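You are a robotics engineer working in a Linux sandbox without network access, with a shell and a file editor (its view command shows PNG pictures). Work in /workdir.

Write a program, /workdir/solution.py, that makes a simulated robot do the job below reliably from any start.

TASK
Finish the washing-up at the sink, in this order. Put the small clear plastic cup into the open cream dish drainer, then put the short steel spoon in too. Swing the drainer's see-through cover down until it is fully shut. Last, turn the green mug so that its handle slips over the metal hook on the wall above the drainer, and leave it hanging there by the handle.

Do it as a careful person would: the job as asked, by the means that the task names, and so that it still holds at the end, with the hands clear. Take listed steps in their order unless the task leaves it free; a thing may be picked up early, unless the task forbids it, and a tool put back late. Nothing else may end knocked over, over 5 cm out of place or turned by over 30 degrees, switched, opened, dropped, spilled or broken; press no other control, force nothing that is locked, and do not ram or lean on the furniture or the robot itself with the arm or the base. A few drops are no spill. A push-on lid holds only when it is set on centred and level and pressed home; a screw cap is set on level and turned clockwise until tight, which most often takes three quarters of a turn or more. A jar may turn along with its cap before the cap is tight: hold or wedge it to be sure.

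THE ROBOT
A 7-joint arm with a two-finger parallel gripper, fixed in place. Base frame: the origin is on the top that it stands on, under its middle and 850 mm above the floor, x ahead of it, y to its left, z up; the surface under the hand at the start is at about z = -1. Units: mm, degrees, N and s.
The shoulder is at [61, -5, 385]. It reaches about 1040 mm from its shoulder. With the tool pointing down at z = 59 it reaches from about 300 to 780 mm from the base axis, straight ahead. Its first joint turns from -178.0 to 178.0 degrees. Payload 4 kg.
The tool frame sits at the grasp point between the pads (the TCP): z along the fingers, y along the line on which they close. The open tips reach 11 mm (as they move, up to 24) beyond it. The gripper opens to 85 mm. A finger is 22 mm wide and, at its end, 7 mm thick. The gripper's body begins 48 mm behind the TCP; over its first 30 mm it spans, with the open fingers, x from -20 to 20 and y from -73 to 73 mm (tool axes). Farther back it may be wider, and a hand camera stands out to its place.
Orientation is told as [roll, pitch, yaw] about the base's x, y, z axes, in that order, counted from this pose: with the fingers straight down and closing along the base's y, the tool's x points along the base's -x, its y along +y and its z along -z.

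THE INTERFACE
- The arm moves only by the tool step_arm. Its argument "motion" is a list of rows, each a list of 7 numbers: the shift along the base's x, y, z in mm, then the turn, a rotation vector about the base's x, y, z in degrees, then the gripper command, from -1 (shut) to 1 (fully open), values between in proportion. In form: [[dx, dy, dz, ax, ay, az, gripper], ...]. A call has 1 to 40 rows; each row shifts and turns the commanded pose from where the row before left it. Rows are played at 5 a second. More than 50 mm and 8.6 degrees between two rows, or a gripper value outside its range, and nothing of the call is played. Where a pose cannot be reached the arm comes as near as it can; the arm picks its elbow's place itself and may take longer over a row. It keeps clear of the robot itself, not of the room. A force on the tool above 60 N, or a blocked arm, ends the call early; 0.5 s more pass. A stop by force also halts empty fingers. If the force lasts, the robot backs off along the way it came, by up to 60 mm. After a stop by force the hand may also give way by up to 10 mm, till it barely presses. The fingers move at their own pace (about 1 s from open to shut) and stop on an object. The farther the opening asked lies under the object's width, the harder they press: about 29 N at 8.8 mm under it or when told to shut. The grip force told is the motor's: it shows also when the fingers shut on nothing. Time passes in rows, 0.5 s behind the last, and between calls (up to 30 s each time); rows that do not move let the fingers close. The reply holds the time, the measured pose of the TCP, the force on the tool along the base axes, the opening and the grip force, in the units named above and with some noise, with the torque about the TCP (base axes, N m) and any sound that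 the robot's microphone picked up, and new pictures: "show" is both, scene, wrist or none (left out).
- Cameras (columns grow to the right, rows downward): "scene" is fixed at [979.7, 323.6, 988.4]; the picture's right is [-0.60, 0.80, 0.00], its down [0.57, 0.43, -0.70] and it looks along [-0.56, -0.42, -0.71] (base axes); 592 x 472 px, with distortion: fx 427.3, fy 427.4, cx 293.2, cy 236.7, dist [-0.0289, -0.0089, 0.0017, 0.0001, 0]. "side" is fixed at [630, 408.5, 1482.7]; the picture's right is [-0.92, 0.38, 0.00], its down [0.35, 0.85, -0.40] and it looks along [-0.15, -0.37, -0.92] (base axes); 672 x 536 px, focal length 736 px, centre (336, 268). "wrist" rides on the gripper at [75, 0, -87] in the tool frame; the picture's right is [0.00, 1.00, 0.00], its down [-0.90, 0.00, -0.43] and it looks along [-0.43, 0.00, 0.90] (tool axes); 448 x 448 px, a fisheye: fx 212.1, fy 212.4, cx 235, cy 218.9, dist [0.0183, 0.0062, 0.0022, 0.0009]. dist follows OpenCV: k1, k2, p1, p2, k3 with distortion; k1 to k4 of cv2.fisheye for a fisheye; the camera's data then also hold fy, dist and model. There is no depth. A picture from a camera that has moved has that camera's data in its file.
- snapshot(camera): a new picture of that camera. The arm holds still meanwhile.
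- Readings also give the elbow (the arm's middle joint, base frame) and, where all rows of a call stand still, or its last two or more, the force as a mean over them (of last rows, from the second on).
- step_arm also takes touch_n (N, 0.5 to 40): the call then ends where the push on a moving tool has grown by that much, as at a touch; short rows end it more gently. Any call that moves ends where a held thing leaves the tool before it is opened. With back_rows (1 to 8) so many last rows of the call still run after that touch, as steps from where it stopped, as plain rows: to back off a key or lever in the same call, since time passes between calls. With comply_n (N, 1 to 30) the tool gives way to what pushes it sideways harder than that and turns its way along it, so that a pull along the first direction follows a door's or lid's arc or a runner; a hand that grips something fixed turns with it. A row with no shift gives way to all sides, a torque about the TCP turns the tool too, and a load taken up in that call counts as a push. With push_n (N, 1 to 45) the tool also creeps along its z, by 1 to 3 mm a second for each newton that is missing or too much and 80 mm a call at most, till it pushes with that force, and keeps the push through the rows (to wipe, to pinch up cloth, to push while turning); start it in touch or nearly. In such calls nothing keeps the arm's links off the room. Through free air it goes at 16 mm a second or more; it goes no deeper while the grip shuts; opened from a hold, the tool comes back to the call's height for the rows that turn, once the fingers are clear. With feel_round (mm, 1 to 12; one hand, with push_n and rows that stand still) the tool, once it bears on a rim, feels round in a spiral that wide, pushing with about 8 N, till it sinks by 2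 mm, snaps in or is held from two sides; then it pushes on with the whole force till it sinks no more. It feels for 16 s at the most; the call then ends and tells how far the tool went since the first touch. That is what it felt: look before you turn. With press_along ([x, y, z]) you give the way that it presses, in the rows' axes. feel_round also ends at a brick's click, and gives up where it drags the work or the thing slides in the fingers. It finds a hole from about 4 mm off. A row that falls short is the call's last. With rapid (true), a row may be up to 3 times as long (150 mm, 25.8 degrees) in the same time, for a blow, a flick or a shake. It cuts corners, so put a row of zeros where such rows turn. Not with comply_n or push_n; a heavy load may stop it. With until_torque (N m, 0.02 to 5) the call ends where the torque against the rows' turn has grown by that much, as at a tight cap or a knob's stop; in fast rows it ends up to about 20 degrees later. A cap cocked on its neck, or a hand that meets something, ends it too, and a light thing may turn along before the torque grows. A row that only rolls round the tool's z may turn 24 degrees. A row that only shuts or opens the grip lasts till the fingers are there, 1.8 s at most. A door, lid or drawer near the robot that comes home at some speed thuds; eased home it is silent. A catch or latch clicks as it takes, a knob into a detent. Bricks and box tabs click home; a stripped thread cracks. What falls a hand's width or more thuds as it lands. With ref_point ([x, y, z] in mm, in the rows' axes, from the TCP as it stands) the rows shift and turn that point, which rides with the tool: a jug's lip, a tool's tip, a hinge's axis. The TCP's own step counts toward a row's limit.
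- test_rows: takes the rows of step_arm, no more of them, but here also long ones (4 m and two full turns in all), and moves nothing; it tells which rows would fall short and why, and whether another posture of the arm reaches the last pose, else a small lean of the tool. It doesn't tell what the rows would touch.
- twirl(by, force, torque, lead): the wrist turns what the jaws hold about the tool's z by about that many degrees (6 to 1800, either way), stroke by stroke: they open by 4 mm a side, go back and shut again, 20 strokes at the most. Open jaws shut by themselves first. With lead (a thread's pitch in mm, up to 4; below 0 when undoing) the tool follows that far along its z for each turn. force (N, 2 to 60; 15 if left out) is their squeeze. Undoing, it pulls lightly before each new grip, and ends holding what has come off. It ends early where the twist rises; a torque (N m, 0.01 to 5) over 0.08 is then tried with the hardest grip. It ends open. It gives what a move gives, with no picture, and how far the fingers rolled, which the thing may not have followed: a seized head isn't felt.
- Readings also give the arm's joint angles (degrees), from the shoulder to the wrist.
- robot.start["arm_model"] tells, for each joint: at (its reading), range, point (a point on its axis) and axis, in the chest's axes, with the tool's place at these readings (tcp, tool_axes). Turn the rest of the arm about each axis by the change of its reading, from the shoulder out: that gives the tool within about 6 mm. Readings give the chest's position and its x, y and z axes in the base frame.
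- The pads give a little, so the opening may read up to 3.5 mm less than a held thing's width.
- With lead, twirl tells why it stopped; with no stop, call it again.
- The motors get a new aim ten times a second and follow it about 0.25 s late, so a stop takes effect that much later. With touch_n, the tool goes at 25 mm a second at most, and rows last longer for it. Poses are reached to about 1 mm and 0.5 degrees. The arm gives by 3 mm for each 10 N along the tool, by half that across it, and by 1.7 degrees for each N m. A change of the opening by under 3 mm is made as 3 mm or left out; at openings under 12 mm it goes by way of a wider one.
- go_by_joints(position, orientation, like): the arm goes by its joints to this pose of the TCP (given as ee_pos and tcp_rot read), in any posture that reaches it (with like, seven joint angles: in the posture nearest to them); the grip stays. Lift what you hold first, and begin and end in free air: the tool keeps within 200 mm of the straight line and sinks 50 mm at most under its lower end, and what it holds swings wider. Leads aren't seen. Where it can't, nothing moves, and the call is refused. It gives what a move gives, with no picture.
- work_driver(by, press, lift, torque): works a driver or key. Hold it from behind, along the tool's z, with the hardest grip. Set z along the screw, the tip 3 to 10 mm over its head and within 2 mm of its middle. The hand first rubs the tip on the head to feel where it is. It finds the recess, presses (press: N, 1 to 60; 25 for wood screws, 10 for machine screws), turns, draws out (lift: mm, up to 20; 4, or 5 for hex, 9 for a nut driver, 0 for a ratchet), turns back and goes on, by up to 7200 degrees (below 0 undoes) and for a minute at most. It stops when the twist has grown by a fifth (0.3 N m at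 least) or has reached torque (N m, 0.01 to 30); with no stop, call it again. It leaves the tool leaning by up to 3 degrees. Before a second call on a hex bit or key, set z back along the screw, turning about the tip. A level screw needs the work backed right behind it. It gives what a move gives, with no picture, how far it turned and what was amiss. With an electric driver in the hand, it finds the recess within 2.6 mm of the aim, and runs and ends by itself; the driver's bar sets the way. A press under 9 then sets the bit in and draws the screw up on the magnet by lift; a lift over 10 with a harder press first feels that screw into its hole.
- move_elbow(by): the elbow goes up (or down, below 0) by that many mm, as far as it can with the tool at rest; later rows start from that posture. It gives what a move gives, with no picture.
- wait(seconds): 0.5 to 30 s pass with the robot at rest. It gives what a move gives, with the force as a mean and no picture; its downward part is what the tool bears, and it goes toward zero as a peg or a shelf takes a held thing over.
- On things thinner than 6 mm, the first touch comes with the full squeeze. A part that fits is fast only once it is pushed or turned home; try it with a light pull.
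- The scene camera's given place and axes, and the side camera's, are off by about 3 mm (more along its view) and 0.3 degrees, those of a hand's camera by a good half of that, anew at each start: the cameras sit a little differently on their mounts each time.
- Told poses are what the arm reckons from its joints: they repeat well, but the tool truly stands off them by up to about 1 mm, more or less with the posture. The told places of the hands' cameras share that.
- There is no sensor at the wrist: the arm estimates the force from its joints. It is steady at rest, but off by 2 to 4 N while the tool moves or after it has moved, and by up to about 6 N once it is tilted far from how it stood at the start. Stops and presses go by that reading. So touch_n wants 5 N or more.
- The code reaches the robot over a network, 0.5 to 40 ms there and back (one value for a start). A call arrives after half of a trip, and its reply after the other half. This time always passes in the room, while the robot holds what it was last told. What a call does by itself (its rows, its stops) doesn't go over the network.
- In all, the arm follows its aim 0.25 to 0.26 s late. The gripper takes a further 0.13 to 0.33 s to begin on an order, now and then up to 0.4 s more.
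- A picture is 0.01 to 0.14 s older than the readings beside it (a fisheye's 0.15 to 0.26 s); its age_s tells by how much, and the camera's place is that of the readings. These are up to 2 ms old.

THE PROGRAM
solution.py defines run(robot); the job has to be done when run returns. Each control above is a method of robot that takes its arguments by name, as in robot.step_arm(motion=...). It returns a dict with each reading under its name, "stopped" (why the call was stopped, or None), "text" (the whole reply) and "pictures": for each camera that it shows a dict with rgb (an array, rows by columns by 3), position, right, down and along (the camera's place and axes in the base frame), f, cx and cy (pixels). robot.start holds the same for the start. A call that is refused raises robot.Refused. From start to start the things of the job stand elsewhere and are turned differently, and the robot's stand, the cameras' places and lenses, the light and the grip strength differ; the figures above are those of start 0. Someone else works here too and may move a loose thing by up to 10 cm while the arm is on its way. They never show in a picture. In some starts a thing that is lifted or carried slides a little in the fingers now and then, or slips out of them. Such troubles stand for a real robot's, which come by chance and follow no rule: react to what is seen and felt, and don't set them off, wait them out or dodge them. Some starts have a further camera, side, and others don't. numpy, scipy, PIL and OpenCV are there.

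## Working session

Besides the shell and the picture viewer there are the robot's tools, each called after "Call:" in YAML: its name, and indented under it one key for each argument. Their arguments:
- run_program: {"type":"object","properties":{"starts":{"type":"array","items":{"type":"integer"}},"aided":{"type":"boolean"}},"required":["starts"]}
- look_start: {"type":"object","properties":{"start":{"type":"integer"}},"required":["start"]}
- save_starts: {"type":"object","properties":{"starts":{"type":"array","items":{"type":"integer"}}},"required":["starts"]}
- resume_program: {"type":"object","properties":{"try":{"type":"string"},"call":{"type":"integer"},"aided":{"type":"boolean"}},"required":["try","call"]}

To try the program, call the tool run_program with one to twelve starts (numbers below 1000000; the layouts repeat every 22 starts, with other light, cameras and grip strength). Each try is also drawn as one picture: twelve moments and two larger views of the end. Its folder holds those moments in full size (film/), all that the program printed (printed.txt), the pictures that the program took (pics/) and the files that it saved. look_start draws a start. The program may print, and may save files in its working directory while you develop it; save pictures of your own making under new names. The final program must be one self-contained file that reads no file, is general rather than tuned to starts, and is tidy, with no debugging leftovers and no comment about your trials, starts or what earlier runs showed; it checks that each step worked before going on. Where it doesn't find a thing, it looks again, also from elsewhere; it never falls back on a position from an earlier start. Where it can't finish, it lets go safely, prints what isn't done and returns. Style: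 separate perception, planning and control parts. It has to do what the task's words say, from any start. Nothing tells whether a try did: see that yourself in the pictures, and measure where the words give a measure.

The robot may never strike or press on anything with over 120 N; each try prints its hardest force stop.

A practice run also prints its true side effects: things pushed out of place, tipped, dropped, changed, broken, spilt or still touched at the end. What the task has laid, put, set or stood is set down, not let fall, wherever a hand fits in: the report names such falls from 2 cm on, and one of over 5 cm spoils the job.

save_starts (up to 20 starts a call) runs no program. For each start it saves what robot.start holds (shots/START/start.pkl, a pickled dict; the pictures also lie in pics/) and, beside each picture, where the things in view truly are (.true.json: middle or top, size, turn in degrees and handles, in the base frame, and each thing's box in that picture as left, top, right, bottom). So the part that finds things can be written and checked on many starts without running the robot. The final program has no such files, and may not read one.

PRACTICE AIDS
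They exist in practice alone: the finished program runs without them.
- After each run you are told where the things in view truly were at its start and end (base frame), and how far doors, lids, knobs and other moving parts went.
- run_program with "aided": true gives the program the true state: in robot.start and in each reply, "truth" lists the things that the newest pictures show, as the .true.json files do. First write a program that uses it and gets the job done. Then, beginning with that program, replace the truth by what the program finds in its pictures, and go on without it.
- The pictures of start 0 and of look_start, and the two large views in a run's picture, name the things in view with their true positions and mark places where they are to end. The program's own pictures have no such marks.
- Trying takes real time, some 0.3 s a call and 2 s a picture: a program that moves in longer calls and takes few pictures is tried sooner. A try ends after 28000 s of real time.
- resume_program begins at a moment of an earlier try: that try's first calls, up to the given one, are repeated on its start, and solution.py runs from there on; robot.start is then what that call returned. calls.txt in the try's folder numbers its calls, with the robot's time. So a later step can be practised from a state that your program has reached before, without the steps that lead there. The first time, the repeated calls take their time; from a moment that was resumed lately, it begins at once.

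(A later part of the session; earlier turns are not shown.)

```bash
cd /workdir; ls; wc -l src/*.py dev/*.py; cat src/0_common.py src/1_shapes.py
```

```text
all.txt
dev
mont.py
pics
runs
shots
solution.py
src
start0
tr.py
util.py
view
x.sh
   99 src/0_common.py
   27 src/1_shapes.py
  281 src/3_planning.py
   84 src/4_control.py
   50 dev/base.py
    7 dev/common_test.py
   16 dev/e1.py
   25 dev/e2.py
   56 dev/e3.py
   38 dev/e4.py
   28 dev/e5.py
   27 dev/exp.py
   23 dev/kin.py
    1 dev/model.py
   29 dev/spy.py
    8 dev/t1.py
   38 dev/t2.py
   20 dev/t3.py
  857 total
"""Washing-up at the sink: cup and spoon into the drainer, cover shut, mug onto its hook.

Lengths are in mm, angles in degrees, forces in N. Poses are 4x4 matrices in the base frame.
The drainer's own frame lies on the counter under the middle of the cover's hinge:
x along the hinge (towards the ribs), y out of the drainer's front, z up.
"""
import cv2
import numpy as np
from scipy import ndimage, optimize
from scipy.spatial.transform import Rotation

# ======================================================================================
# Geometry
# ======================================================================================

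X, Y, Z = np.eye(3)


class Trouble(Exception):
    """A step did not work out."""


def unit(v):
    v = np.asarray(v, float)
    return v / np.linalg.norm(v, axis=-1, keepdims=True)


def heading(angle):
    """Level unit vector(s) at this angle from x."""
    a = np.radians(angle)
    return np.stack([np.cos(a), np.sin(a), np.zeros_like(a)], -1)


def bearing(v):
    return np.degrees(np.arctan2(v[1], v[0]))


def wrap(angle):
    return (angle + 180) % 360 - 180


def shift(*offset):
    pose = np.eye(4)
    pose[:3, 3] = np.hstack(offset)
    return pose


def turn(axis, angle, about=(0, 0, 0)):
    pose = np.eye(4)
    pose[:3, :3] = Rotation.from_rotvec(unit(axis) * angle, degrees=True).as_matrix()
    pose[:3, 3] = about - pose[:3, :3] @ about
    return pose


def frame(origin, z, x):
    """The pose at origin with this z axis and its x axis as near to x as can be."""
    z = unit(z)
    x = unit(x - z * np.dot(x, z))
    pose = shift(origin)
    pose[:3, :3] = np.column_stack([x, np.cross(z, x), z])
    return pose


def standing(x, y, z, yaw):
    return shift(x, y, z) @ turn(Z, yaw)


def invert(pose):
    return np.linalg.inv(pose)


def apply(pose, points):
    return np.asarray(points, float) @ pose[:3, :3].T + pose[:3, 3]


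def difference(a, b):
    """Shift and rotation vector that take pose a to pose b."""
    return b[:3, 3] - a[:3, 3], Rotation.from_matrix(b[:3, :3] @ a[:3, :3].T).as_rotvec(degrees=True)


def distance(a, b):
    """How far two poses are apart, in mm and in degrees."""
    move, spin = difference(a, b)
    return np.linalg.norm(move), np.linalg.norm(spin)


def subdivide(poses, step, angle):
    """The poses after the first, with so many more between them that no gap exceeds step or angle."""
    result = []
    for a, b in zip(poses, poses[1:]):
        move, spin = difference(a, b)
        count = max(1, int(np.ceil(max(np.linalg.norm(move) / step, np.linalg.norm(spin) / angle))))
        for part in np.arange(1, count + 1) / count:
            pose = shift(a[:3, 3] + part * move)
            pose[:3, :3] = Rotation.from_rotvec(part * spin, degrees=True).as_matrix() @ a[:3, :3]
            result.append(pose)
    return result


# ======================================================================================
# Shapes of the things and of the hand
# ======================================================================================

COUNTER_Z = 3.0
TUB_RIM_Z, TUB_FLOOR_Z = 127.0, 18.0
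TUB_RIM = (200.0, -162.0, 222.0, 52.0)          # half width, back, front, corner radius
TUB_RIM_WIDTH = 17.0
HINGE = np.array([0.0, 0.0, 279.0])
COVER_OPEN = 112.0
COVER_PROFILE = [(0, 279), (120, 274), (175, 246), (208, 195), (212, 130)]      # (y, z) when shut
TAB = np.array([0.0, 222.0, 133.0])             # middle of the cover's white tab when shut
TAB_SIZE = (100.0, 24.0, 5.0)

CUP_HEIGHT, CUP_TOP_R, CUP_FOOT_R = 81.0, 37.0, 24.0
MUG_HEIGHT, MUG_R = 78.0, 39.0

FINGER_REACH = 24.0                             # the shut fingers' tips beyond the TCP
FULL_OPENING = 85.0
CAMERA_IN_TOOL = frame((75, 0, -87), (-0.43, 0, 0.903), X)


def cover_pose(angle):
    """The motion, in the drainer's frame, that opens the shut cover by this angle."""
    return turn(X, angle, HINGE)
```

```bash
cd /workdir; cat src/3_planning.py src/4_control.py
```

```text
# ======================================================================================
# Planning
# ======================================================================================

class ArmModel:
    """Kinematics of the arm for whole batches of joint angles, and its outline as balls."""

    # (from joint, to joint, part of the way, radius) and (joint, offset along its axis, radius)
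    LINK_BALLS = [(1, 3, .2, 58), (1, 3, .35, 50), (1, 3, .5, 48), (1, 3, .65, 50), (1, 3, .82, 58),
                  (3, 5, .2, 56), (3, 5, .35, 46), (3, 5, .5, 41), (3, 5, .65, 40), (3, 5, .82, 48),
                  (5, 6, .3, 48), (5, 6, .55, 40), (5, 6, .8, 40)]
    JOINT_BALLS = [(3, -28, 54), (3, 28, 54), (5, -22, 44), (5, 22, 44)]

    def __init__(self, start):
        model = start["arm_model"]
        chest = shift(start["chest position"])
        chest[:3, :3] = np.transpose(start["chest axes"])
        self.at = np.array(model["at"])
        self.low, self.high = np.transpose(model["range"])
        self.points = apply(chest, model["point"])
        self.axes = unit(np.array(model["axis"]) @ chest[:3, :3].T)
        x, _, z = np.array(model["tool_axes"])
        self.home = chest @ frame(model["tcp"], z, x)

    def forward(self, joints):
        """Tool poses, joint points and joint axes for joints of shape (n, 7)."""
        count = len(joints)
        spins = np.radians(joints - self.at)[..., None] * self.axes
        turns = Rotation.from_rotvec(spins.reshape(-1, 3)).as_matrix().reshape(count, 7, 3, 3)
        motion = np.tile(np.eye(4), (count, 1, 1))
        points, axes = np.empty((2, count, 7, 3))
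        for i in range(7):
            points[:, i] = motion[:, :3, :3] @ self.points[i] + motion[:, :3, 3]
            axes[:, i] = motion[:, :3, :3] @ self.axes[i]
            motion[:, :3, :3] = motion[:, :3, :3] @ turns[:, i]
            motion[:, :3, 3] = points[:, i] - motion[:, :3, :3] @ self.points[i]
        return motion @ self.home, points, axes

    def solve(self, joints, goal, rounds):
        """Least-motion steps towards the goal, as the robot takes them; gives joints and misses."""
        for done in range(rounds + 1):
            tools, points, axes = self.forward(joints)
            spin = Rotation.from_matrix(goal[:3, :3] @ tools[:, :3, :3].transpose(0, 2, 1)).as_rotvec()
            error = np.hstack([(goal[:3, 3] - tools[:, :3, 3]) / 1000, 0.3 * spin])
            miss = 1000 * np.abs(error).max(1)
            if done == rounds or miss.max() < 0.2:
                return joints, miss
            effect = np.concatenate([np.cross(axes, tools[:, None, :3, 3] - points) / 1000, 0.3 * axes], 2)
            damped = effect.transpose(0, 2, 1) @ effect + 1e-4 * np.eye(6)
            step = (effect @ np.linalg.solve(damped, error[..., None]))[..., 0]
            step *= np.minimum(1, 0.5 / (np.abs(step).max(1, keepdims=True) + 1e-9))
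            joints = np.clip(joints + np.degrees(step), self.low, self.high)

    def track(self, joints, poses):
        """Joint paths (n, poses, 7) that follow the poses from these joints, and their worst misses."""
        path, worst = [], np.zeros(len(joints))
        for pose in poses:
            joints, miss = self.solve(joints, pose, 3)
            path.append(joints)
            worst = np.maximum(worst, miss)
        return np.stack(path, 1), worst

    def slack(self, joints):
        """Degrees left to the nearest joint limit; a stretched elbow counts as one."""
        low = self.low + 10 * (np.arange(7) == 3)
        return np.minimum(joints - low, self.high - joints).min(-1)

    def balls(self, joints, hand):
        """Centres (n, balls, 3) and radii of the arm's balls, followed by those of the hand."""
        tools, points, axes = self.forward(joints)
        centres = [points[:, a] + part * (points[:, b] - points[:, a]) for a, b, part, _ in self.LINK_BALLS]
        centres += [points[:, joint] + offset * axes[:, joint] for joint, offset, _ in self.JOINT_BALLS]
        carried = hand[:, :3] @ tools[:, :3, :3].transpose(0, 2, 1) + tools[:, None, :3, 3]
        radii = [ball[-1] for ball in self.LINK_BALLS + self.JOINT_BALLS]
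        return np.concatenate([np.stack(centres, 1), carried], 1), np.r_[radii, hand[:, 3]]


def hand_balls(opening, fingers=True, load=()):
    """The hand as balls (x, y, z, radius) in the tool frame, with those of what it carries."""
    balls = [(0, 0, -135, 40), (0, 0, -105, 40), (-40, 0, -100, 25), (82, 0, -98, 21), (55, 0, -115, 14),
             (58, 0, -155, 22), (0, 0, -66, 22)]
    for side in (-1, 1):
        balls += [(58, 30 * side, -155, 22), (0, (42 + opening / 9) * side, -70, 22),
                  (0, (opening / 2 + 13) * side, -34 - (FULL_OPENING - opening) / 12, 20)]
        if fingers:
            tip = FINGER_REACH - 13 * (opening / FULL_OPENING) ** 2
            balls += [(0, (opening / 2 + 3) * side, tip - depth, 11) for depth in (8, 28)]
    return np.array(balls + list(load), float)


def box(pose, low, high):
    """A box as (pose of its middle, half sizes)."""
    low, high = np.array(low, float), np.array(high, float)
    return pose @ shift((low + high) / 2), (high - low) / 2


def panels(pose, profile, half_width):
    """Thin boxes along a (y, z) profile that is drawn out along x."""
    boxes = []
    for a, b in zip(profile, profile[1:]):
        run = np.array([0.0, b[0] - a[0], b[1] - a[1]])
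        boxes.append(box(pose @ frame((0, *a), run, X), (-half_width, -3, 0), (half_width, 3, np.linalg.norm(run))))
    return boxes


def drainer_boxes(drainer, cover_angle):
    """The tub with its ribs and fixed hood, and the cover unless its angle is None."""
    half, back, front, _ = TUB_RIM
    boxes = [box(drainer, (-half + 20, back + 20, 0), (half - 20, front - 20, TUB_FLOOR_Z)),
             box(drainer, (-5, -100, 0), (140, 155, 55))]
    boxes += panels(drainer, [(front - 35, 0), (front - 20, TUB_RIM_Z)], half - 25)
    boxes += [box(drainer, (-half + 15, front - 18, TUB_RIM_Z - 14), (half - 15, front + 2, TUB_RIM_Z + 2)),
              box(drainer, (-half, back, 0), (half, back + 35, 210))]
    boxes += panels(drainer, [(back + 10, 200), (-100, 270), (0, 279)], 190)
    for side in (np.eye(4), np.diag([-1.0, 1, 1, 1])):
        boxes += [box(drainer @ side, (half - 32, back, 0), (half - 16, front - 25, TUB_RIM_Z)),
                  box(drainer @ side, (half - 18, back, TUB_RIM_Z - 14), (half + 2, front - 15, TUB_RIM_Z + 2)),
                  box(drainer @ side, (182, back + 10, TUB_RIM_Z), (191, 3, 275))]
        if cover_angle is not None:
            cover = drainer @ cover_pose(cover_angle) @ side
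            boxes += [box(cover, (182, 0, 128), (192, 150, 270)), box(cover, (182, 150, 128), (192, 210, 215))]
    if cover_angle is not None:
        cover = drainer @ cover_pose(cover_angle)
        boxes += panels(cover, COVER_PROFILE, 192)
        boxes.append(box(cover, TAB - np.divide(TAB_SIZE, 2), TAB + np.divide(TAB_SIZE, 2)))
    return boxes


def kitchen_boxes(wall):
    """Counter, wall, hook and tap around a frame that lies on the counter under the hook's foot."""
    return [box(np.eye(4), (-2000, -2000, -100), (2000, 2000, COUNTER_Z)),
            box(wall, (-2000, -200, 0), (2000, 0, 2000)),
            box(wall, (-4, 0, 482), (4, 46, 520)),
            box(wall, (285, 20, 0), (345, 110, 262)),
            box(wall, (305, 80, 200), (365, 232, 268))]


def stand_boxes():
    """The robot's own plate, first link and camera mast."""
    base = np.eye(4)
    return [box(base, (-95, -132, 0), (122, 215, 102)), box(base, (15, -45, 0), (105, 45, 300)),
            box(base, (-80, 145, 0), (-30, 195, 1000))]


class Space:
    """Boxes that the robot has to keep clear of."""

    def __init__(self, boxes):
        self.inverse = np.array([invert(pose) for pose, _ in boxes], np.float32)
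        self.half = np.array([half for _, half in boxes], np.float32)

    def gaps(self, centres, radii):
        """Distance from each ball to the nearest box."""
        flat = np.ascontiguousarray(centres.reshape(-1, 3).T, np.float32)
        nearest = np.full(flat.shape[1], np.inf, np.float32)
        for inverse, half in zip(self.inverse, self.half):
            outside = np.abs(inverse[:3, :3] @ flat + inverse[:3, 3:]) - half[:, None]
            np.maximum(outside, 0, out=outside)
            np.minimum(nearest, np.einsum("ij,ij->j", outside, outside), out=nearest)
        return np.sqrt(nearest).reshape(centres.shape[:-1]) - radii


class Planner:
    """Picks postures for stretches of tool motion, and finds joint paths between postures."""

    TRAVEL_WEIGHTS = np.array([1.0, 1.0, 0.7, 0.7, 0.45, 0.45, 0.25])
    TRAVEL_GAP = 35.0

    def __init__(self, model):
        self.model = model
        self.random = np.random.default_rng(0)

    def gaps(self, joints, space, hand):
        """Clearance of the arm and of the hand, for joints of any leading shape."""
        centres, radii = self.model.balls(joints.reshape(-1, 7), hand)
        gaps = space.gaps(centres, radii)
        shape = joints.shape[:-1]
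        return gaps[:, :-len(hand)].min(1).reshape(shape), gaps[:, -len(hand):].min(1).reshape(shape)

    @classmethod
    def travel(cls, a, b):
        return np.linalg.norm((a - b) * cls.TRAVEL_WEIGHTS, axis=-1)

    def postures(self, pose, joints, count=120):
        """A spread of joint angles that put the tool at this pose."""
        seeds = self.random.uniform(self.model.low, self.model.high, (count, 7)) * [.6, .6, .7, .8, .9, .8, .9]
        seeds[:count // 4] = joints + self.random.normal(0, 25, (count // 4, 7))
        seeds[0] = joints
        found, miss = self.model.solve(np.clip(seeds, self.model.low, self.model.high), pose, 30)
        return found[miss < 0.5]

    def rate(self, starts, poses, space, hand):
        """How well the tool can follow the poses from each of these postures; below 0 it cannot."""
        paths, miss = self.model.track(starts, subdivide(poses[:1] + poses, 25, 6))
        arm_gap, hand_gap = (gap.min(1) for gap in self.gaps(paths, space, hand))
        slack = self.model.slack(paths).min(1)
        jump = np.abs(np.diff(paths, axis=1, prepend=paths[:, :1])).max((1, 2))
        score = (100 + np.minimum(arm_gap, 20) + np.minimum(arm_gap, 40) + 2 * np.minimum(hand_gap, 20)
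                 + 2 * np.minimum(slack, 15) - np.maximum(jump - 12, 0))
        fault = np.minimum.reduce([arm_gap - 5, hand_gap, slack - 2, 1.5 - miss, 30 - jump])
        return np.where(fault < 0, fault, score)

    def choose(self, options, joints, space, hand):
        """The best of the options (poses, penalty), and the posture to begin it in."""
        best = (0, None, None)
        for index in np.argsort([penalty for _, penalty in options], kind="stable"):
            poses, penalty = options[index]
            if best[0] > 230 - penalty:
                break
            centres = np.array([apply(pose, hand[:, :3]) for pose in poses])
            if space.gaps(centres, hand[:, 3]).min() < 0:
                continue
            starts = self.postures(poses[0], joints)
            if len(starts):
                rating = self.rate(starts, poses, space, hand)
                score = np.where(rating < 0, -1, rating - penalty - 0.15 * self.travel(starts, joints))
                if score.max() > best[0]:
                    best = (score.max(), index, starts[score.argmax()])
        if best[1] is None:
            raise Trouble("no clear way for the arm was found")
        return best[1], best[2]

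    def route(self, start, goal, space, hand):
        """Joint waypoints from start to goal that keep clear (two trees grown until they meet)."""
        ends = np.array([start, goal])
        end_gaps = np.minimum(*self.gaps(ends, space, hand))

        def free_part(a, b):
            """How much of each straight piece from a to b is clear."""
            count = int(np.clip(self.travel(a, b).max() / 1.5, 4, 90))
            parts = np.arange(1, count + 1) / count
            joints = a[:, None] + parts[:, None] * (b - a)[:, None]
            near_ends = end_gaps - 2 + 0.8 * self.travel(joints[..., None, :], ends)
            clear = np.minimum(*self.gaps(joints, space, hand)) >= np.minimum(self.TRAVEL_GAP, near_ends.min(-1))
            return np.cumprod(clear, 1).sum(1) / count

        if free_part(ends[:1], ends[1:])[0] == 1:
            return [start, goal]
        return self.shorten(self.connect(ends, free_part), free_part)

    def connect(self, ends, free_part):
        trees = [[[end]] for end in ends]
        for _ in range(60):
            for tree, end in zip(trees, ends):
                tips = np.array([branch[-1] for branch in tree])
                spread = self.random.uniform(3, 35, (40, 1)) / self.TRAVEL_WEIGHTS ** 0.5
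                aims = tips[self.random.integers(len(tips), size=40)] + spread * self.random.normal(size=(40, 7))
                aims = np.clip(aims, self.model.low + 4, self.model.high - 4)
                nearest = self.travel(aims[:, None], tips).argmin(1)
                for index, aim, part in zip(nearest, aims, free_part(tips[nearest], aims)):
                    if part > 0.3:
                        tree.append(tree[index] + [tips[index] + part * (aim - tips[index])])
            first, second = (self.random.integers(len(tree), size=40) for tree in trees)
            second[:15] = 0
            a, b = (np.array([tree[i][-1] for i in picks]) for tree, picks in zip(trees, (first, second)))
            joined = [trees[0][i] + trees[1][k][::-1] for i, k, part in zip(first, second, free_part(a, b)) if part == 1]
            if joined:
                return min(joined, key=self.length)
        raise Trouble("no clear path for the arm was found")

    def length(self, path):
        return self.travel(np.array(path[1:]), np.array(path[:-1])).sum() + 8 * len(path)

    def shorten(self, path, free_part):
        """Drops waypoints and draws the others in, as long as the path stays clear."""
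        for _ in range(4):
            index = 1
            while index < len(path) - 1:
                before, here, after = path[index - 1:index + 2]
                if free_part(before[None], after[None])[0] == 1:
                    del path[index]
                    continue
                line = before + self.random.uniform(0, 1, (16, 1)) * (after - before)
                tries = here + self.random.uniform(0, 1, (16, 7)) * self.random.uniform(0.2, 1, (16, 1)) * (line - here)
                befores, afters = np.tile(before, (16, 1)), np.tile(after, (16, 1))
                clear = np.minimum(free_part(befores, tries), free_part(tries, afters)) == 1
                path[index] = min([here, *tries[clear]], key=lambda via: self.length([before, via, after]))
                index += 1
        return path


# ======================================================================================
# Control
# ======================================================================================

TOOL_DOWN = np.diag([-1.0, 1.0, -1.0])


class Arm:
    """Turns poses and joint paths into calls of the robot, and keeps its latest readings."""

    def __init__(self, robot):
        self.robot = robot
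        self.model = ArmModel(robot.start)
        self.reply = robot.start
        self.aim = self.pose
        self.asked_opening = FULL_OPENING

    @property
    def pose(self):
        pose = shift(self.reply["ee_pos"])
        pose[:3, :3] = Rotation.from_euler("xyz", self.reply["tcp_rot"], degrees=True).as_matrix() @ TOOL_DOWN
        return pose

    @property
    def joints(self):
        return np.array(self.reply["joint angles"], float)

    @property
    def opening(self):
        return self.reply["gripper_width"]

    @property
    def force(self):
        return np.array(self.reply["wrist_force"], float)

    def play(self, poses, **options):
        """One row for each pose; gives the reason if the robot stopped early."""
        grip = 2 * self.asked_opening / FULL_OPENING - 1
        for first in range(0, len(poses), 40):
            batch = poses[first:first + 40]
            rows = [[*map(float, np.hstack(difference(a, b))), grip] for a, b in zip([self.aim] + batch, batch)]
            self.reply = self.robot.step_arm(motion=rows, **options)
            if self.reply["stopped"]:
                self.aim = self.pose
                return self.reply["stopped"]
            self.aim = batch[-1]
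        return None

    def move(self, poses, speed=150, turn_speed=35, **options):
        """Goes straight from pose to pose, setting off and arriving gently."""
        rows = subdivide([self.aim] + list(poses), speed / 5, turn_speed / 5)
        if len(rows) > 2 and "touch_n" not in options:
            halves = [subdivide([a, b], *(np.array(distance(a, b)) / 1.9 + 1e-6))
                      for a, b in ((self.aim, rows[0]), (rows[-2], rows[-1]))]
            rows = halves[0] + rows[1:-1] + halves[1]
        return self.play(rows, **options)

    def grip(self, opening):
        self.asked_opening = opening
        return self.play([self.aim])

    def follow(self, route):
        """Goes by the joints along straight pieces between the waypoints."""
        for a, b in zip(route, route[1:]):
            hops = int(np.ceil(Planner.travel(a, b) / 45))
            for hop in range(1, hops + 1):
                joints = a + (b - a) * hop / hops
                pose = self.model.forward(joints[None])[0][0]
                angles = Rotation.from_matrix(pose[:3, :3] @ TOOL_DOWN).as_euler("xyz", degrees=True)
                self.reply = self.robot.go_by_joints(position=pose[:3, 3].tolist(), orientation=angles.tolist(),
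                                                     like=joints.tolist())
                if self.reply["stopped"]:
                    self.aim = self.pose
                    return self.reply["stopped"]
                self.aim = pose
        return None

    def rest(self, seconds=0.5):
        self.reply = self.robot.wait(seconds=seconds)

    def picture(self, camera="wrist"):
        return self.robot.snapshot(camera=camera)["pictures"][camera]
```

```bash
cd /workdir; cat dev/spy.py dev/exp.py dev/e3.py dev/e5.py dev/common_test.py; cat util.py mont.py x.sh tr.py
```

```text
import pickle
np.set_printoptions(precision=1,suppress=True,linewidth=200)
class Spy:
    """logs every call"""
    def __init__(s,robot,verbose=True):
        s._r=robot; s.start=robot.start; s.Refused=robot.Refused; s.log=[]; s.n=0; s.last=robot.start; s.tag=''; s.verbose=verbose
    def __getattr__(s,name):
        f=getattr(s._r,name)
        def g(**kw):
            s.n+=1
            try: r=f(**kw)
            except s.Refused as e:
                print('#',s.n,name,'REFUSED',e); raise
            if name=='snapshot':
                s.log.append(dict(n=s.n,tag=s.tag,cam=kw['camera'],pic=r['pictures'][kw['camera']],ee=s.last['ee_pos'],rot=s.last['tcp_rot'],q=s.last['joint angles'],w=s.last['gripper_width'],truth=r.get('truth')))
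                if s.verbose: print('#',s.n,'snap',kw['camera'],s.tag,'->',len(s.log)-1)
            elif 'ee_pos' in r:
                s.last=r
                known=('time_s','ee_pos','tcp_rot','wrist_f','wrist_t','gripper_w','grasp_f','joint','elbow','chest','stops so','hardest press')
                extra=[l for l in r['text'].split('\n') if not l.startswith(known)]
                if s.verbose or extra: print('#',s.n,name[:5],len(kw.get('motion',())),'t',r['time_s'],r['ee_pos'],'F',r['wrist_force'],'w',r['gripper_width'],r['grasp_force'],'q',np.round(r['joint angles']).astype(int).tolist(),('like err',np.abs(np.array(kw['like'])-r['joint angles']).max().round(1)) if 'like' in kw else '',extra or '')
            return r
        return g
    def save(s): pickle.dump(s.log,open('log.pkl','wb'))
def truth_drainer(truth):
    T={t['name']:t for t in truth}; c=T['drainer cover']
    return standing(c['pivot'][0],c['pivot'][1],0,bearing(c['axis'])),T
def room(D,ang,extra=()):
    return Space(drainer_boxes(D,ang)+kitchen_boxes(D@shift(72,-183,0))+stand_boxes()+list(extra))
def rim_grip(radius,height,lean,side):
    return frame((radius,0,height),-(np.cos(np.radians(lean))*Z+np.sin(np.radians(lean))*X),side*Y)
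def viewpoint(eye,target,up,raise_by=0):
    eye=np.array(eye,float)
    return frame(eye,np.array(target)-eye,np.array(up,float))@turn(Y,-raise_by)@invert(CAMERA_IN_TOOL)
def run(robot):
    robot=Spy(robot)
    try: job(Exp(robot))
    finally: robot.save()
class Exp:
    def __init__(s,robot):
        s.robot=robot
        if 'arm_model' not in robot.start: robot.start['arm_model']=MODEL
        s.A=Arm(robot); s.P=Planner(s.A.model)
    def goto(s,q,sp,hand):
        r=s.P.route(s.A.joints,q,sp,hand); print('route',len(r)); assert not s.A.follow(r)
    def snap(s,tag,cam='wrist'):
        s.robot.tag=tag; s.A.rest(); return s.A.picture(cam)
    def truth(s,name):
        for cam in ('wrist','side','scene'):
            for t in s.robot.snapshot(camera=cam)['truth']:
                if t['name']==name: return t
    def look(s,poses,sp,tag,w=85,load=()):
        h=hand_balls(w,load=load)
        try: k,q=s.P.choose([([p],i*3) for i,p in enumerate(poses)],s.A.joints,sp,h)
        except Trouble: print('no view',tag); return
        s.goto(q,sp,h); s.snap(tag)
def rim_grip(radius,height,lean,side):
    """tool pose in the vessel's frame, at its +x"""
    return frame((radius,0,height),-(np.cos(np.radians(lean))*Z+np.sin(np.radians(lean))*X),side*Y)
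def run(robot):
    robot=Spy(robot)
    try: job(robot)
    finally: robot.save()
def job(robot):
    A=Arm(robot); P=Planner(A.model); D,T=truth_drainer(robot.start['truth']); yaw=bearing(D[:3,0])
    sp=room(D,112)
    def goto(q,sp,hand): 
        r=P.route(A.joints,q,sp,hand); print('route',len(r)); return A.follow(r)
    def snap(tag,cam='wrist'):
        robot.tag=tag; A.rest(); return A.picture(cam)
    def truth(name):
        for cam in ('side','scene'):
            for t in robot.snapshot(camera=cam)['truth']:
                if t['name']==name: return t
    for pose in (D@frame((0,300,350),-Z,Y),D@frame((180,290,230),-Z,X)):
        k,q=P.choose([([pose],0)],A.joints,sp,hand_balls(85)); goto(q,sp,hand_balls(85)); snap('survey')
    c=truth('clear plastic cup')['centre']; print(c)
    opts=[];meta=[]
    for a in range(0,360,30):
      for side in (1,-1):
        for b in (60,90,120):
            G=rim_grip(36,76,9,side); pick=standing(c[0],c[1],3,yaw+a)@G; place=D@standing(-105,40,18,b)@G
            if abs(wrap(a-b))>150: continue
            opts.append(([pick@shift(0,0,-70),pick,shift(0,0,150)@pick,D@standing(-60,170,153,b)@G,shift(0,0,120)@place,place,place@shift(0,0,-60)],abs(wrap(a-b))*0.05)); meta.append((a,side,b))
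    k,q=P.choose(opts,A.joints,sp,hand_balls(36)); print(meta[k],q); w=opts[k][0]
    A.grip(36); goto(q,sp,hand_balls(36)); snap('cuphover')
    A.move([w[1]],80); snap('cupat'); A.grip(0); snap('cupgrip'); A.move([w[2]],100); snap('cuplift'); snap('cuplift','scene'); print(truth('clear plastic cup'))
    A.move([w[3],w[4],shift(0,0,12)@w[5]]); snap('cupover'); A.move([shift(0,0,-8)@w[5]],15,touch_n=5); print(A.pose[:3,3]-w[5][:3,3])
    A.grip(30); A.move([w[6]],80); snap('cupleft'); print(truth('clear plastic cup'))
    cupbox=box(D@shift(-105,40,18),(-33,-33,0),(33,33,82)); sp=room(D,112,[cupbox])
    t=truth('short steel spoon'); print(t); S=standing(t['centre'][0],t['centre'][1],3,t['yaw']+90)
    opts=[];meta=[]
    for side in (1,-1):
        for b,pos in ((0,(-85,125)),(180,(-85,125)),(90,(-40,110)),(-90,(-40,110)),(30,(-70,120)),(150,(-70,120))):
            G=frame((5,0,24),-Z,side*X); pick=S@G; place=D@standing(*pos,18,b)@G
            opts.append(([shift(0,0,70)@pick,shift(0,0,8)@pick,shift(0,0,170)@pick,shift(0,0,155)@place,shift(0,0,8)@place],0)); meta.append((side,b))
    k,q=P.choose(opts,A.joints,sp,hand_balls(30)); print(meta[k],q); w=opts[k][0]
    goto(q,sp,hand_balls(30)); snap('spoonhover'); A.move([w[1]],80); A.move([shift(0,0,-18)@w[1]],15,touch_n=5); snap('spoonat')
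    A.move([shift(0,0,2.5)@A.pose],15); A.grip(0); snap('spoongrip'); A.move([w[2]],100); snap('spoonlift'); print(truth('short steel spoon'))
    A.move(w[3:]); A.move([shift(0,0,-18)@w[4]],15,touch_n=5); A.grip(22); A.move([w[3]],100); snap('spoonleft')
    opts=[];meta=[]
    for skew in (0,15,30,45,-15):
        for side in (1,-1):
            G=turn(Z,skew,TAB)@frame(TAB+[0,20,0],-Y,side*X)
            path=[D@cover_pose(a)@G for a in np.linspace(112,6,19)]
            opts.append(([path[0]@shift(0,0,-60)]+path,abs(skew)*0.3)); meta.append((skew,side))
    k,q=P.choose(opts,A.joints,room(D,None),hand_balls(30,False)); print(meta[k],q); w=opts[k][0]
    A.grip(35); goto(q,sp,hand_balls(35)); snap('tabhover'); A.move([w[1]],60); snap('tabat'); A.grip(0); snap('tabgrip')
    for j in (4,8,12,16,19):
        if A.move(w[j-2 if j in(4,19) else j-3:j+1],100,25): break
        A.rest(); print(truth('drainer cover'))
    snap('tabend'); snap('tabend','scene'); A.grip(14); A.rest(); print(truth('drainer cover')); A.move([A.aim@shift(0,0,-50)],40); snap('tableft'); print(truth('drainer cover'))
def hang_pose(hook,at,bar,swing,pitch,skew):
    R=turn(Z,-skew)@turn(Y,pitch)@turn(X,-swing)@frame((0,0,0),-X,-Y)
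    return hook@shift(at)@R@shift(-np.array(bar,float))
MUGB=[(0,0,22,44),(0,0,56,44),(60,0,30,14),(60,0,58,14)]
def carried(G,balls): 
    b=np.array(balls,float); b[:,:3]=apply(invert(G),b[:,:3]); return b.tolist()
def job(E):
    A,P,robot=E.A,E.P,E.robot; goto,snap,truth=E.goto,E.snap,E.truth
    D=standing(492.5,112.5,0,45); Wl=D@shift(72,-175,0)
    def room(extra=()): return Space(drainer_boxes(D,0)+kitchen_boxes(Wl)+stand_boxes()+list(extra))
    Mg=standing(*(np.array([633,329,3.])-15.5*heading(-45)),-45)
    sp=room([box(Mg,(-40,-40,0),(72,40,80))])
    G=rim_grip(37,72,0,1)
    G=turn(Z,180)@rim_grip(37,72,0,-1); print(G)
    pick=Mg@G
    k,q=P.choose([([shift(0,0,70)@pick,pick,shift(0,0,120)@pick],0)],A.joints,room(),hand_balls(36)); print(q)
    A.grip(36); goto(q,sp,hand_balls(36)); snap('mughover'); A.move([pick],80); snap('mugat'); A.grip(0); snap('muggrip')
    assert not A.move([shift(0,0,120)@pick],100); snap('muglift')
    bar=(67,0,45); opts=[]; meta=[]
    for skew in (10,20,30):
        path=[hang_pose(Wl,(0,70,535),bar,0,10,skew),hang_pose(Wl,(0,27,535),bar,0,10,skew),hang_pose(Wl,(0,27,497),bar,0,10,skew)]
        path+=[hang_pose(Wl,(0,25,495),bar,s,10+s/6,skew) for s in (10,20,30,40,50,60)]
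        path=[p@G for p in path]; path.append(path[-1]@shift(0,0,-70)); opts.append((path,abs(skew-20))); meta.append(skew)
    k,q=P.choose(opts,A.joints,room(),hand_balls(20,False)); print(meta[k],q); w=opts[k][0]
    goto(q,room(),hand_balls(6,load=carried(G,MUGB))); snap('prehang')
    A.move([w[1]],40); snap('above'); snap('above','scene')
    A.move([w[2]],20,touch_n=6); snap('in'); 
    A.move(w[3:-1],40,15); snap('swung'); snap('swung','scene'); A.grip(28); snap('open'); A.move([w[-1]],40); snap('left'); A.rest(3); snap('left'); snap('left','scene'); snap('left','side')
import time,pickle,json
import util
def truthD(T):
    o,D=util.frame(T); M=shift(o); M[:3,:3]=D; return M
def room(D,ang,extra=()):
    return Space(drainer_boxes(D,ang)+kitchen_boxes(D@shift(72,-183,0))+stand_boxes()+list(extra))
np.set_printoptions(precision=1,suppress=True,linewidth=200)
import pickle,json,numpy as np,cv2
def load(i):
    s=pickle.load(open(f'/workdir/shots/{i}/start.pkl','rb'))
    T={}
    for c in s['pictures']:
        for t in json.load(open(f'/workdir/shots/{i}/pics/000_{c}.true.json'))['things']: T[t['name']]=t
    return s,T
def frame(T):
    c=T['drainer cover']; a=np.array(c['axis'],float); a/=np.linalg.norm(a)
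    R=np.array([a,[-a[1],a[0],0],[0,0,1]]).T
    o=np.array([c['pivot'][0],c['pivot'][1],0.])
    return o,R
def project(pic,P):
    P=np.asarray(P,float); d=P-pic['position']
    x,y,z=d@pic['right'],d@pic['down'],d@pic['along']
    fy=pic.get('fy',pic['f']); k=pic.get('dist'); m=pic.get('model')
    if m=='fisheye':
        r=np.hypot(x,y)+1e-12; t=np.arctan2(r,z); t2=t*t
        s=t*(1+t2*(k[0]+t2*(k[1]+t2*(k[2]+t2*k[3]))))/r; a,b=x*s,y*s
    else:
        a,b=x/z,y/z
        if k is not None:
            r2=a*a+b*b; g=1+r2*(k[0]+r2*(k[1]+r2*k[4]))
            a,b=a*g+2*k[2]*a*b+k[3]*(r2+2*a*a),b*g+k[2]*(r2+2*b*b)+2*k[3]*a*b
    return np.stack([pic['f']*a+pic['cx'],fy*b+pic['cy']],-1)
def plane_view(pic,origin,ex,ey,xr,yr,res,interp=cv2.INTER_CUBIC):
    xs=np.arange(xr[0],xr[1],res); ys=np.arange(yr[0],yr[1],res if yr[1]>yr[0] else -res)
    X,Y=np.meshgrid(xs,ys); P=np.asarray(origin)+X[...,None]*np.asarray(ex)+Y[...,None]*np.asarray(ey)
    uv=project(pic,P).astype(np.float32)
    return cv2.remap(np.ascontiguousarray(pic['rgb'][...,::-1]),uv[...,0],uv[...,1],interp)
def grid(im,xr,yr,res,step=20,col=(0,255,255)):
    im=im.copy(); ov=im.copy(); sy=1 if yr[1]>yr[0] else -1
    for x in np.arange(np.ceil(xr[0]/step)*step,xr[1],step):
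        c=int(round((x-xr[0])/res)); cv2.line(ov,(c,0),(c,im.shape[0]),col,1); cv2.putText(im,str(int(x)),(c+2,12),0,0.4,col,1); cv2.putText(ov,str(int(x)),(c+2,12),0,0.4,col,1)
    for y in np.arange(np.ceil(min(yr)/step)*step,max(yr),step):
        r=int(round((y-yr[0])/res*sy)); cv2.line(ov,(0,r),(im.shape[1],r),col,1); cv2.putText(im,str(int(y)),(2,r-2),0,0.4,col,1); cv2.putText(ov,str(int(y)),(2,r-2),0,0.4,col,1)
    return cv2.addWeighted(im,0.8,ov,0.2,0)
def ray(pic,uv):
    uv=np.asarray(uv,float); a=(uv[...,0]-pic['cx'])/pic['f']; b=(uv[...,1]-pic['cy'])/pic.get('fy',pic['f']); k=pic.get('dist')
    if pic.get('model')=='fisheye':
        r=np.hypot(a,b)+1e-12; t=r.copy()
        for _ in range(8): t2=t*t; t=r/(1+t2*(k[0]+t2*(k[1]+t2*(k[2]+t2*k[3]))))
        x,y,z=a/r*np.sin(t),b/r*np.sin(t),np.cos(t)
    else:
        x,y=a.copy(),b.copy()
        if k is not None:
            for _ in range(8):
                r2=x*x+y*y; g=1+r2*(k[0]+r2*(k[1]+r2*k[4]))
                x,y=(a-2*k[2]*x*y-k[3]*(r2+2*x*x))/g,(b-k[2]*(r2+2*y*y)-2*k[3]*x*y)/g
        z=np.ones_like(x)
    d=x[...,None]*pic['right']+y[...,None]*pic['down']+z[...,None]*pic['along']
    return d/np.linalg.norm(d,axis=-1,keepdims=True)
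def tri(obs):
    M=np.zeros((3,3)); b=np.zeros(3)
    for pic,uv in obs:
        d=ray(pic,uv); Pm=np.eye(3)-np.outer(d,d); M+=Pm; b+=Pm@pic['position']
    X=np.linalg.solve(M,b); return X,[np.round(project(p,X)-uv,1).tolist() for p,uv in obs]
import sys,pickle,cv2,numpy as np
run=sys.argv[1]; cols=int(sys.argv[2]); sc=float(sys.argv[3]); L=pickle.load(open(f'/workdir/runs/{run}/log.pkl','rb'))
if len(sys.argv)<5: print([(i,l['cam'],l['tag']) for i,l in enumerate(L)]); sys.exit()
ims=[]
for k in sys.argv[4:]:
    l=L[int(k)]; im=l['pic']['rgb'][...,::-1]; n=int(448*sc)
    h,w=im.shape[:2]; m=min(h,w); im=im[(h-m)//2:(h+m)//2,(w-m)//2:(w+m)//2]
    im=cv2.resize(im,(n,n),interpolation=cv2.INTER_CUBIC); cv2.putText(im,f"{k} {l['tag']}",(5,20),0,0.6,(0,0,255),2); ims.append(im)
while len(ims)%cols: ims.append(np.zeros_like(ims[0]))
cv2.imwrite('/workdir/view/a.png',np.vstack([np.hstack(ims[i:i+cols]) for i in range(0,len(ims),cols)]))
#!/bin/bash
# concatenate the given files and run them
cd /workdir; f=$(mktemp /workdir/.run_XXXX.py); cat "$@" > $f; python3 $f; rm -f $f
import sys,pickle
L=pickle.load(open(f'/workdir/runs/{sys.argv[1]}/log.pkl','rb')); last={}
for i,l in enumerate(L):
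    out=[]
    for t in l['truth'] or []:
        v=(t.get('pivot') or t.get('centre') or t.get('top'),t.get('yaw'),t.get('tilt'),t.get('now'))
        if t['name'] in ('clear plastic cup','dish drainer','short steel spoon','drainer cover','enamel mug') and last.get(t['name'])!=v:
            out.append(f"{t['name'].split()[-1]} {[x for x in v if x is not None]}"); last[t['name']]=v
    if out: print(i,'#',l['n'],l['tag'],'; '.join(out))
```

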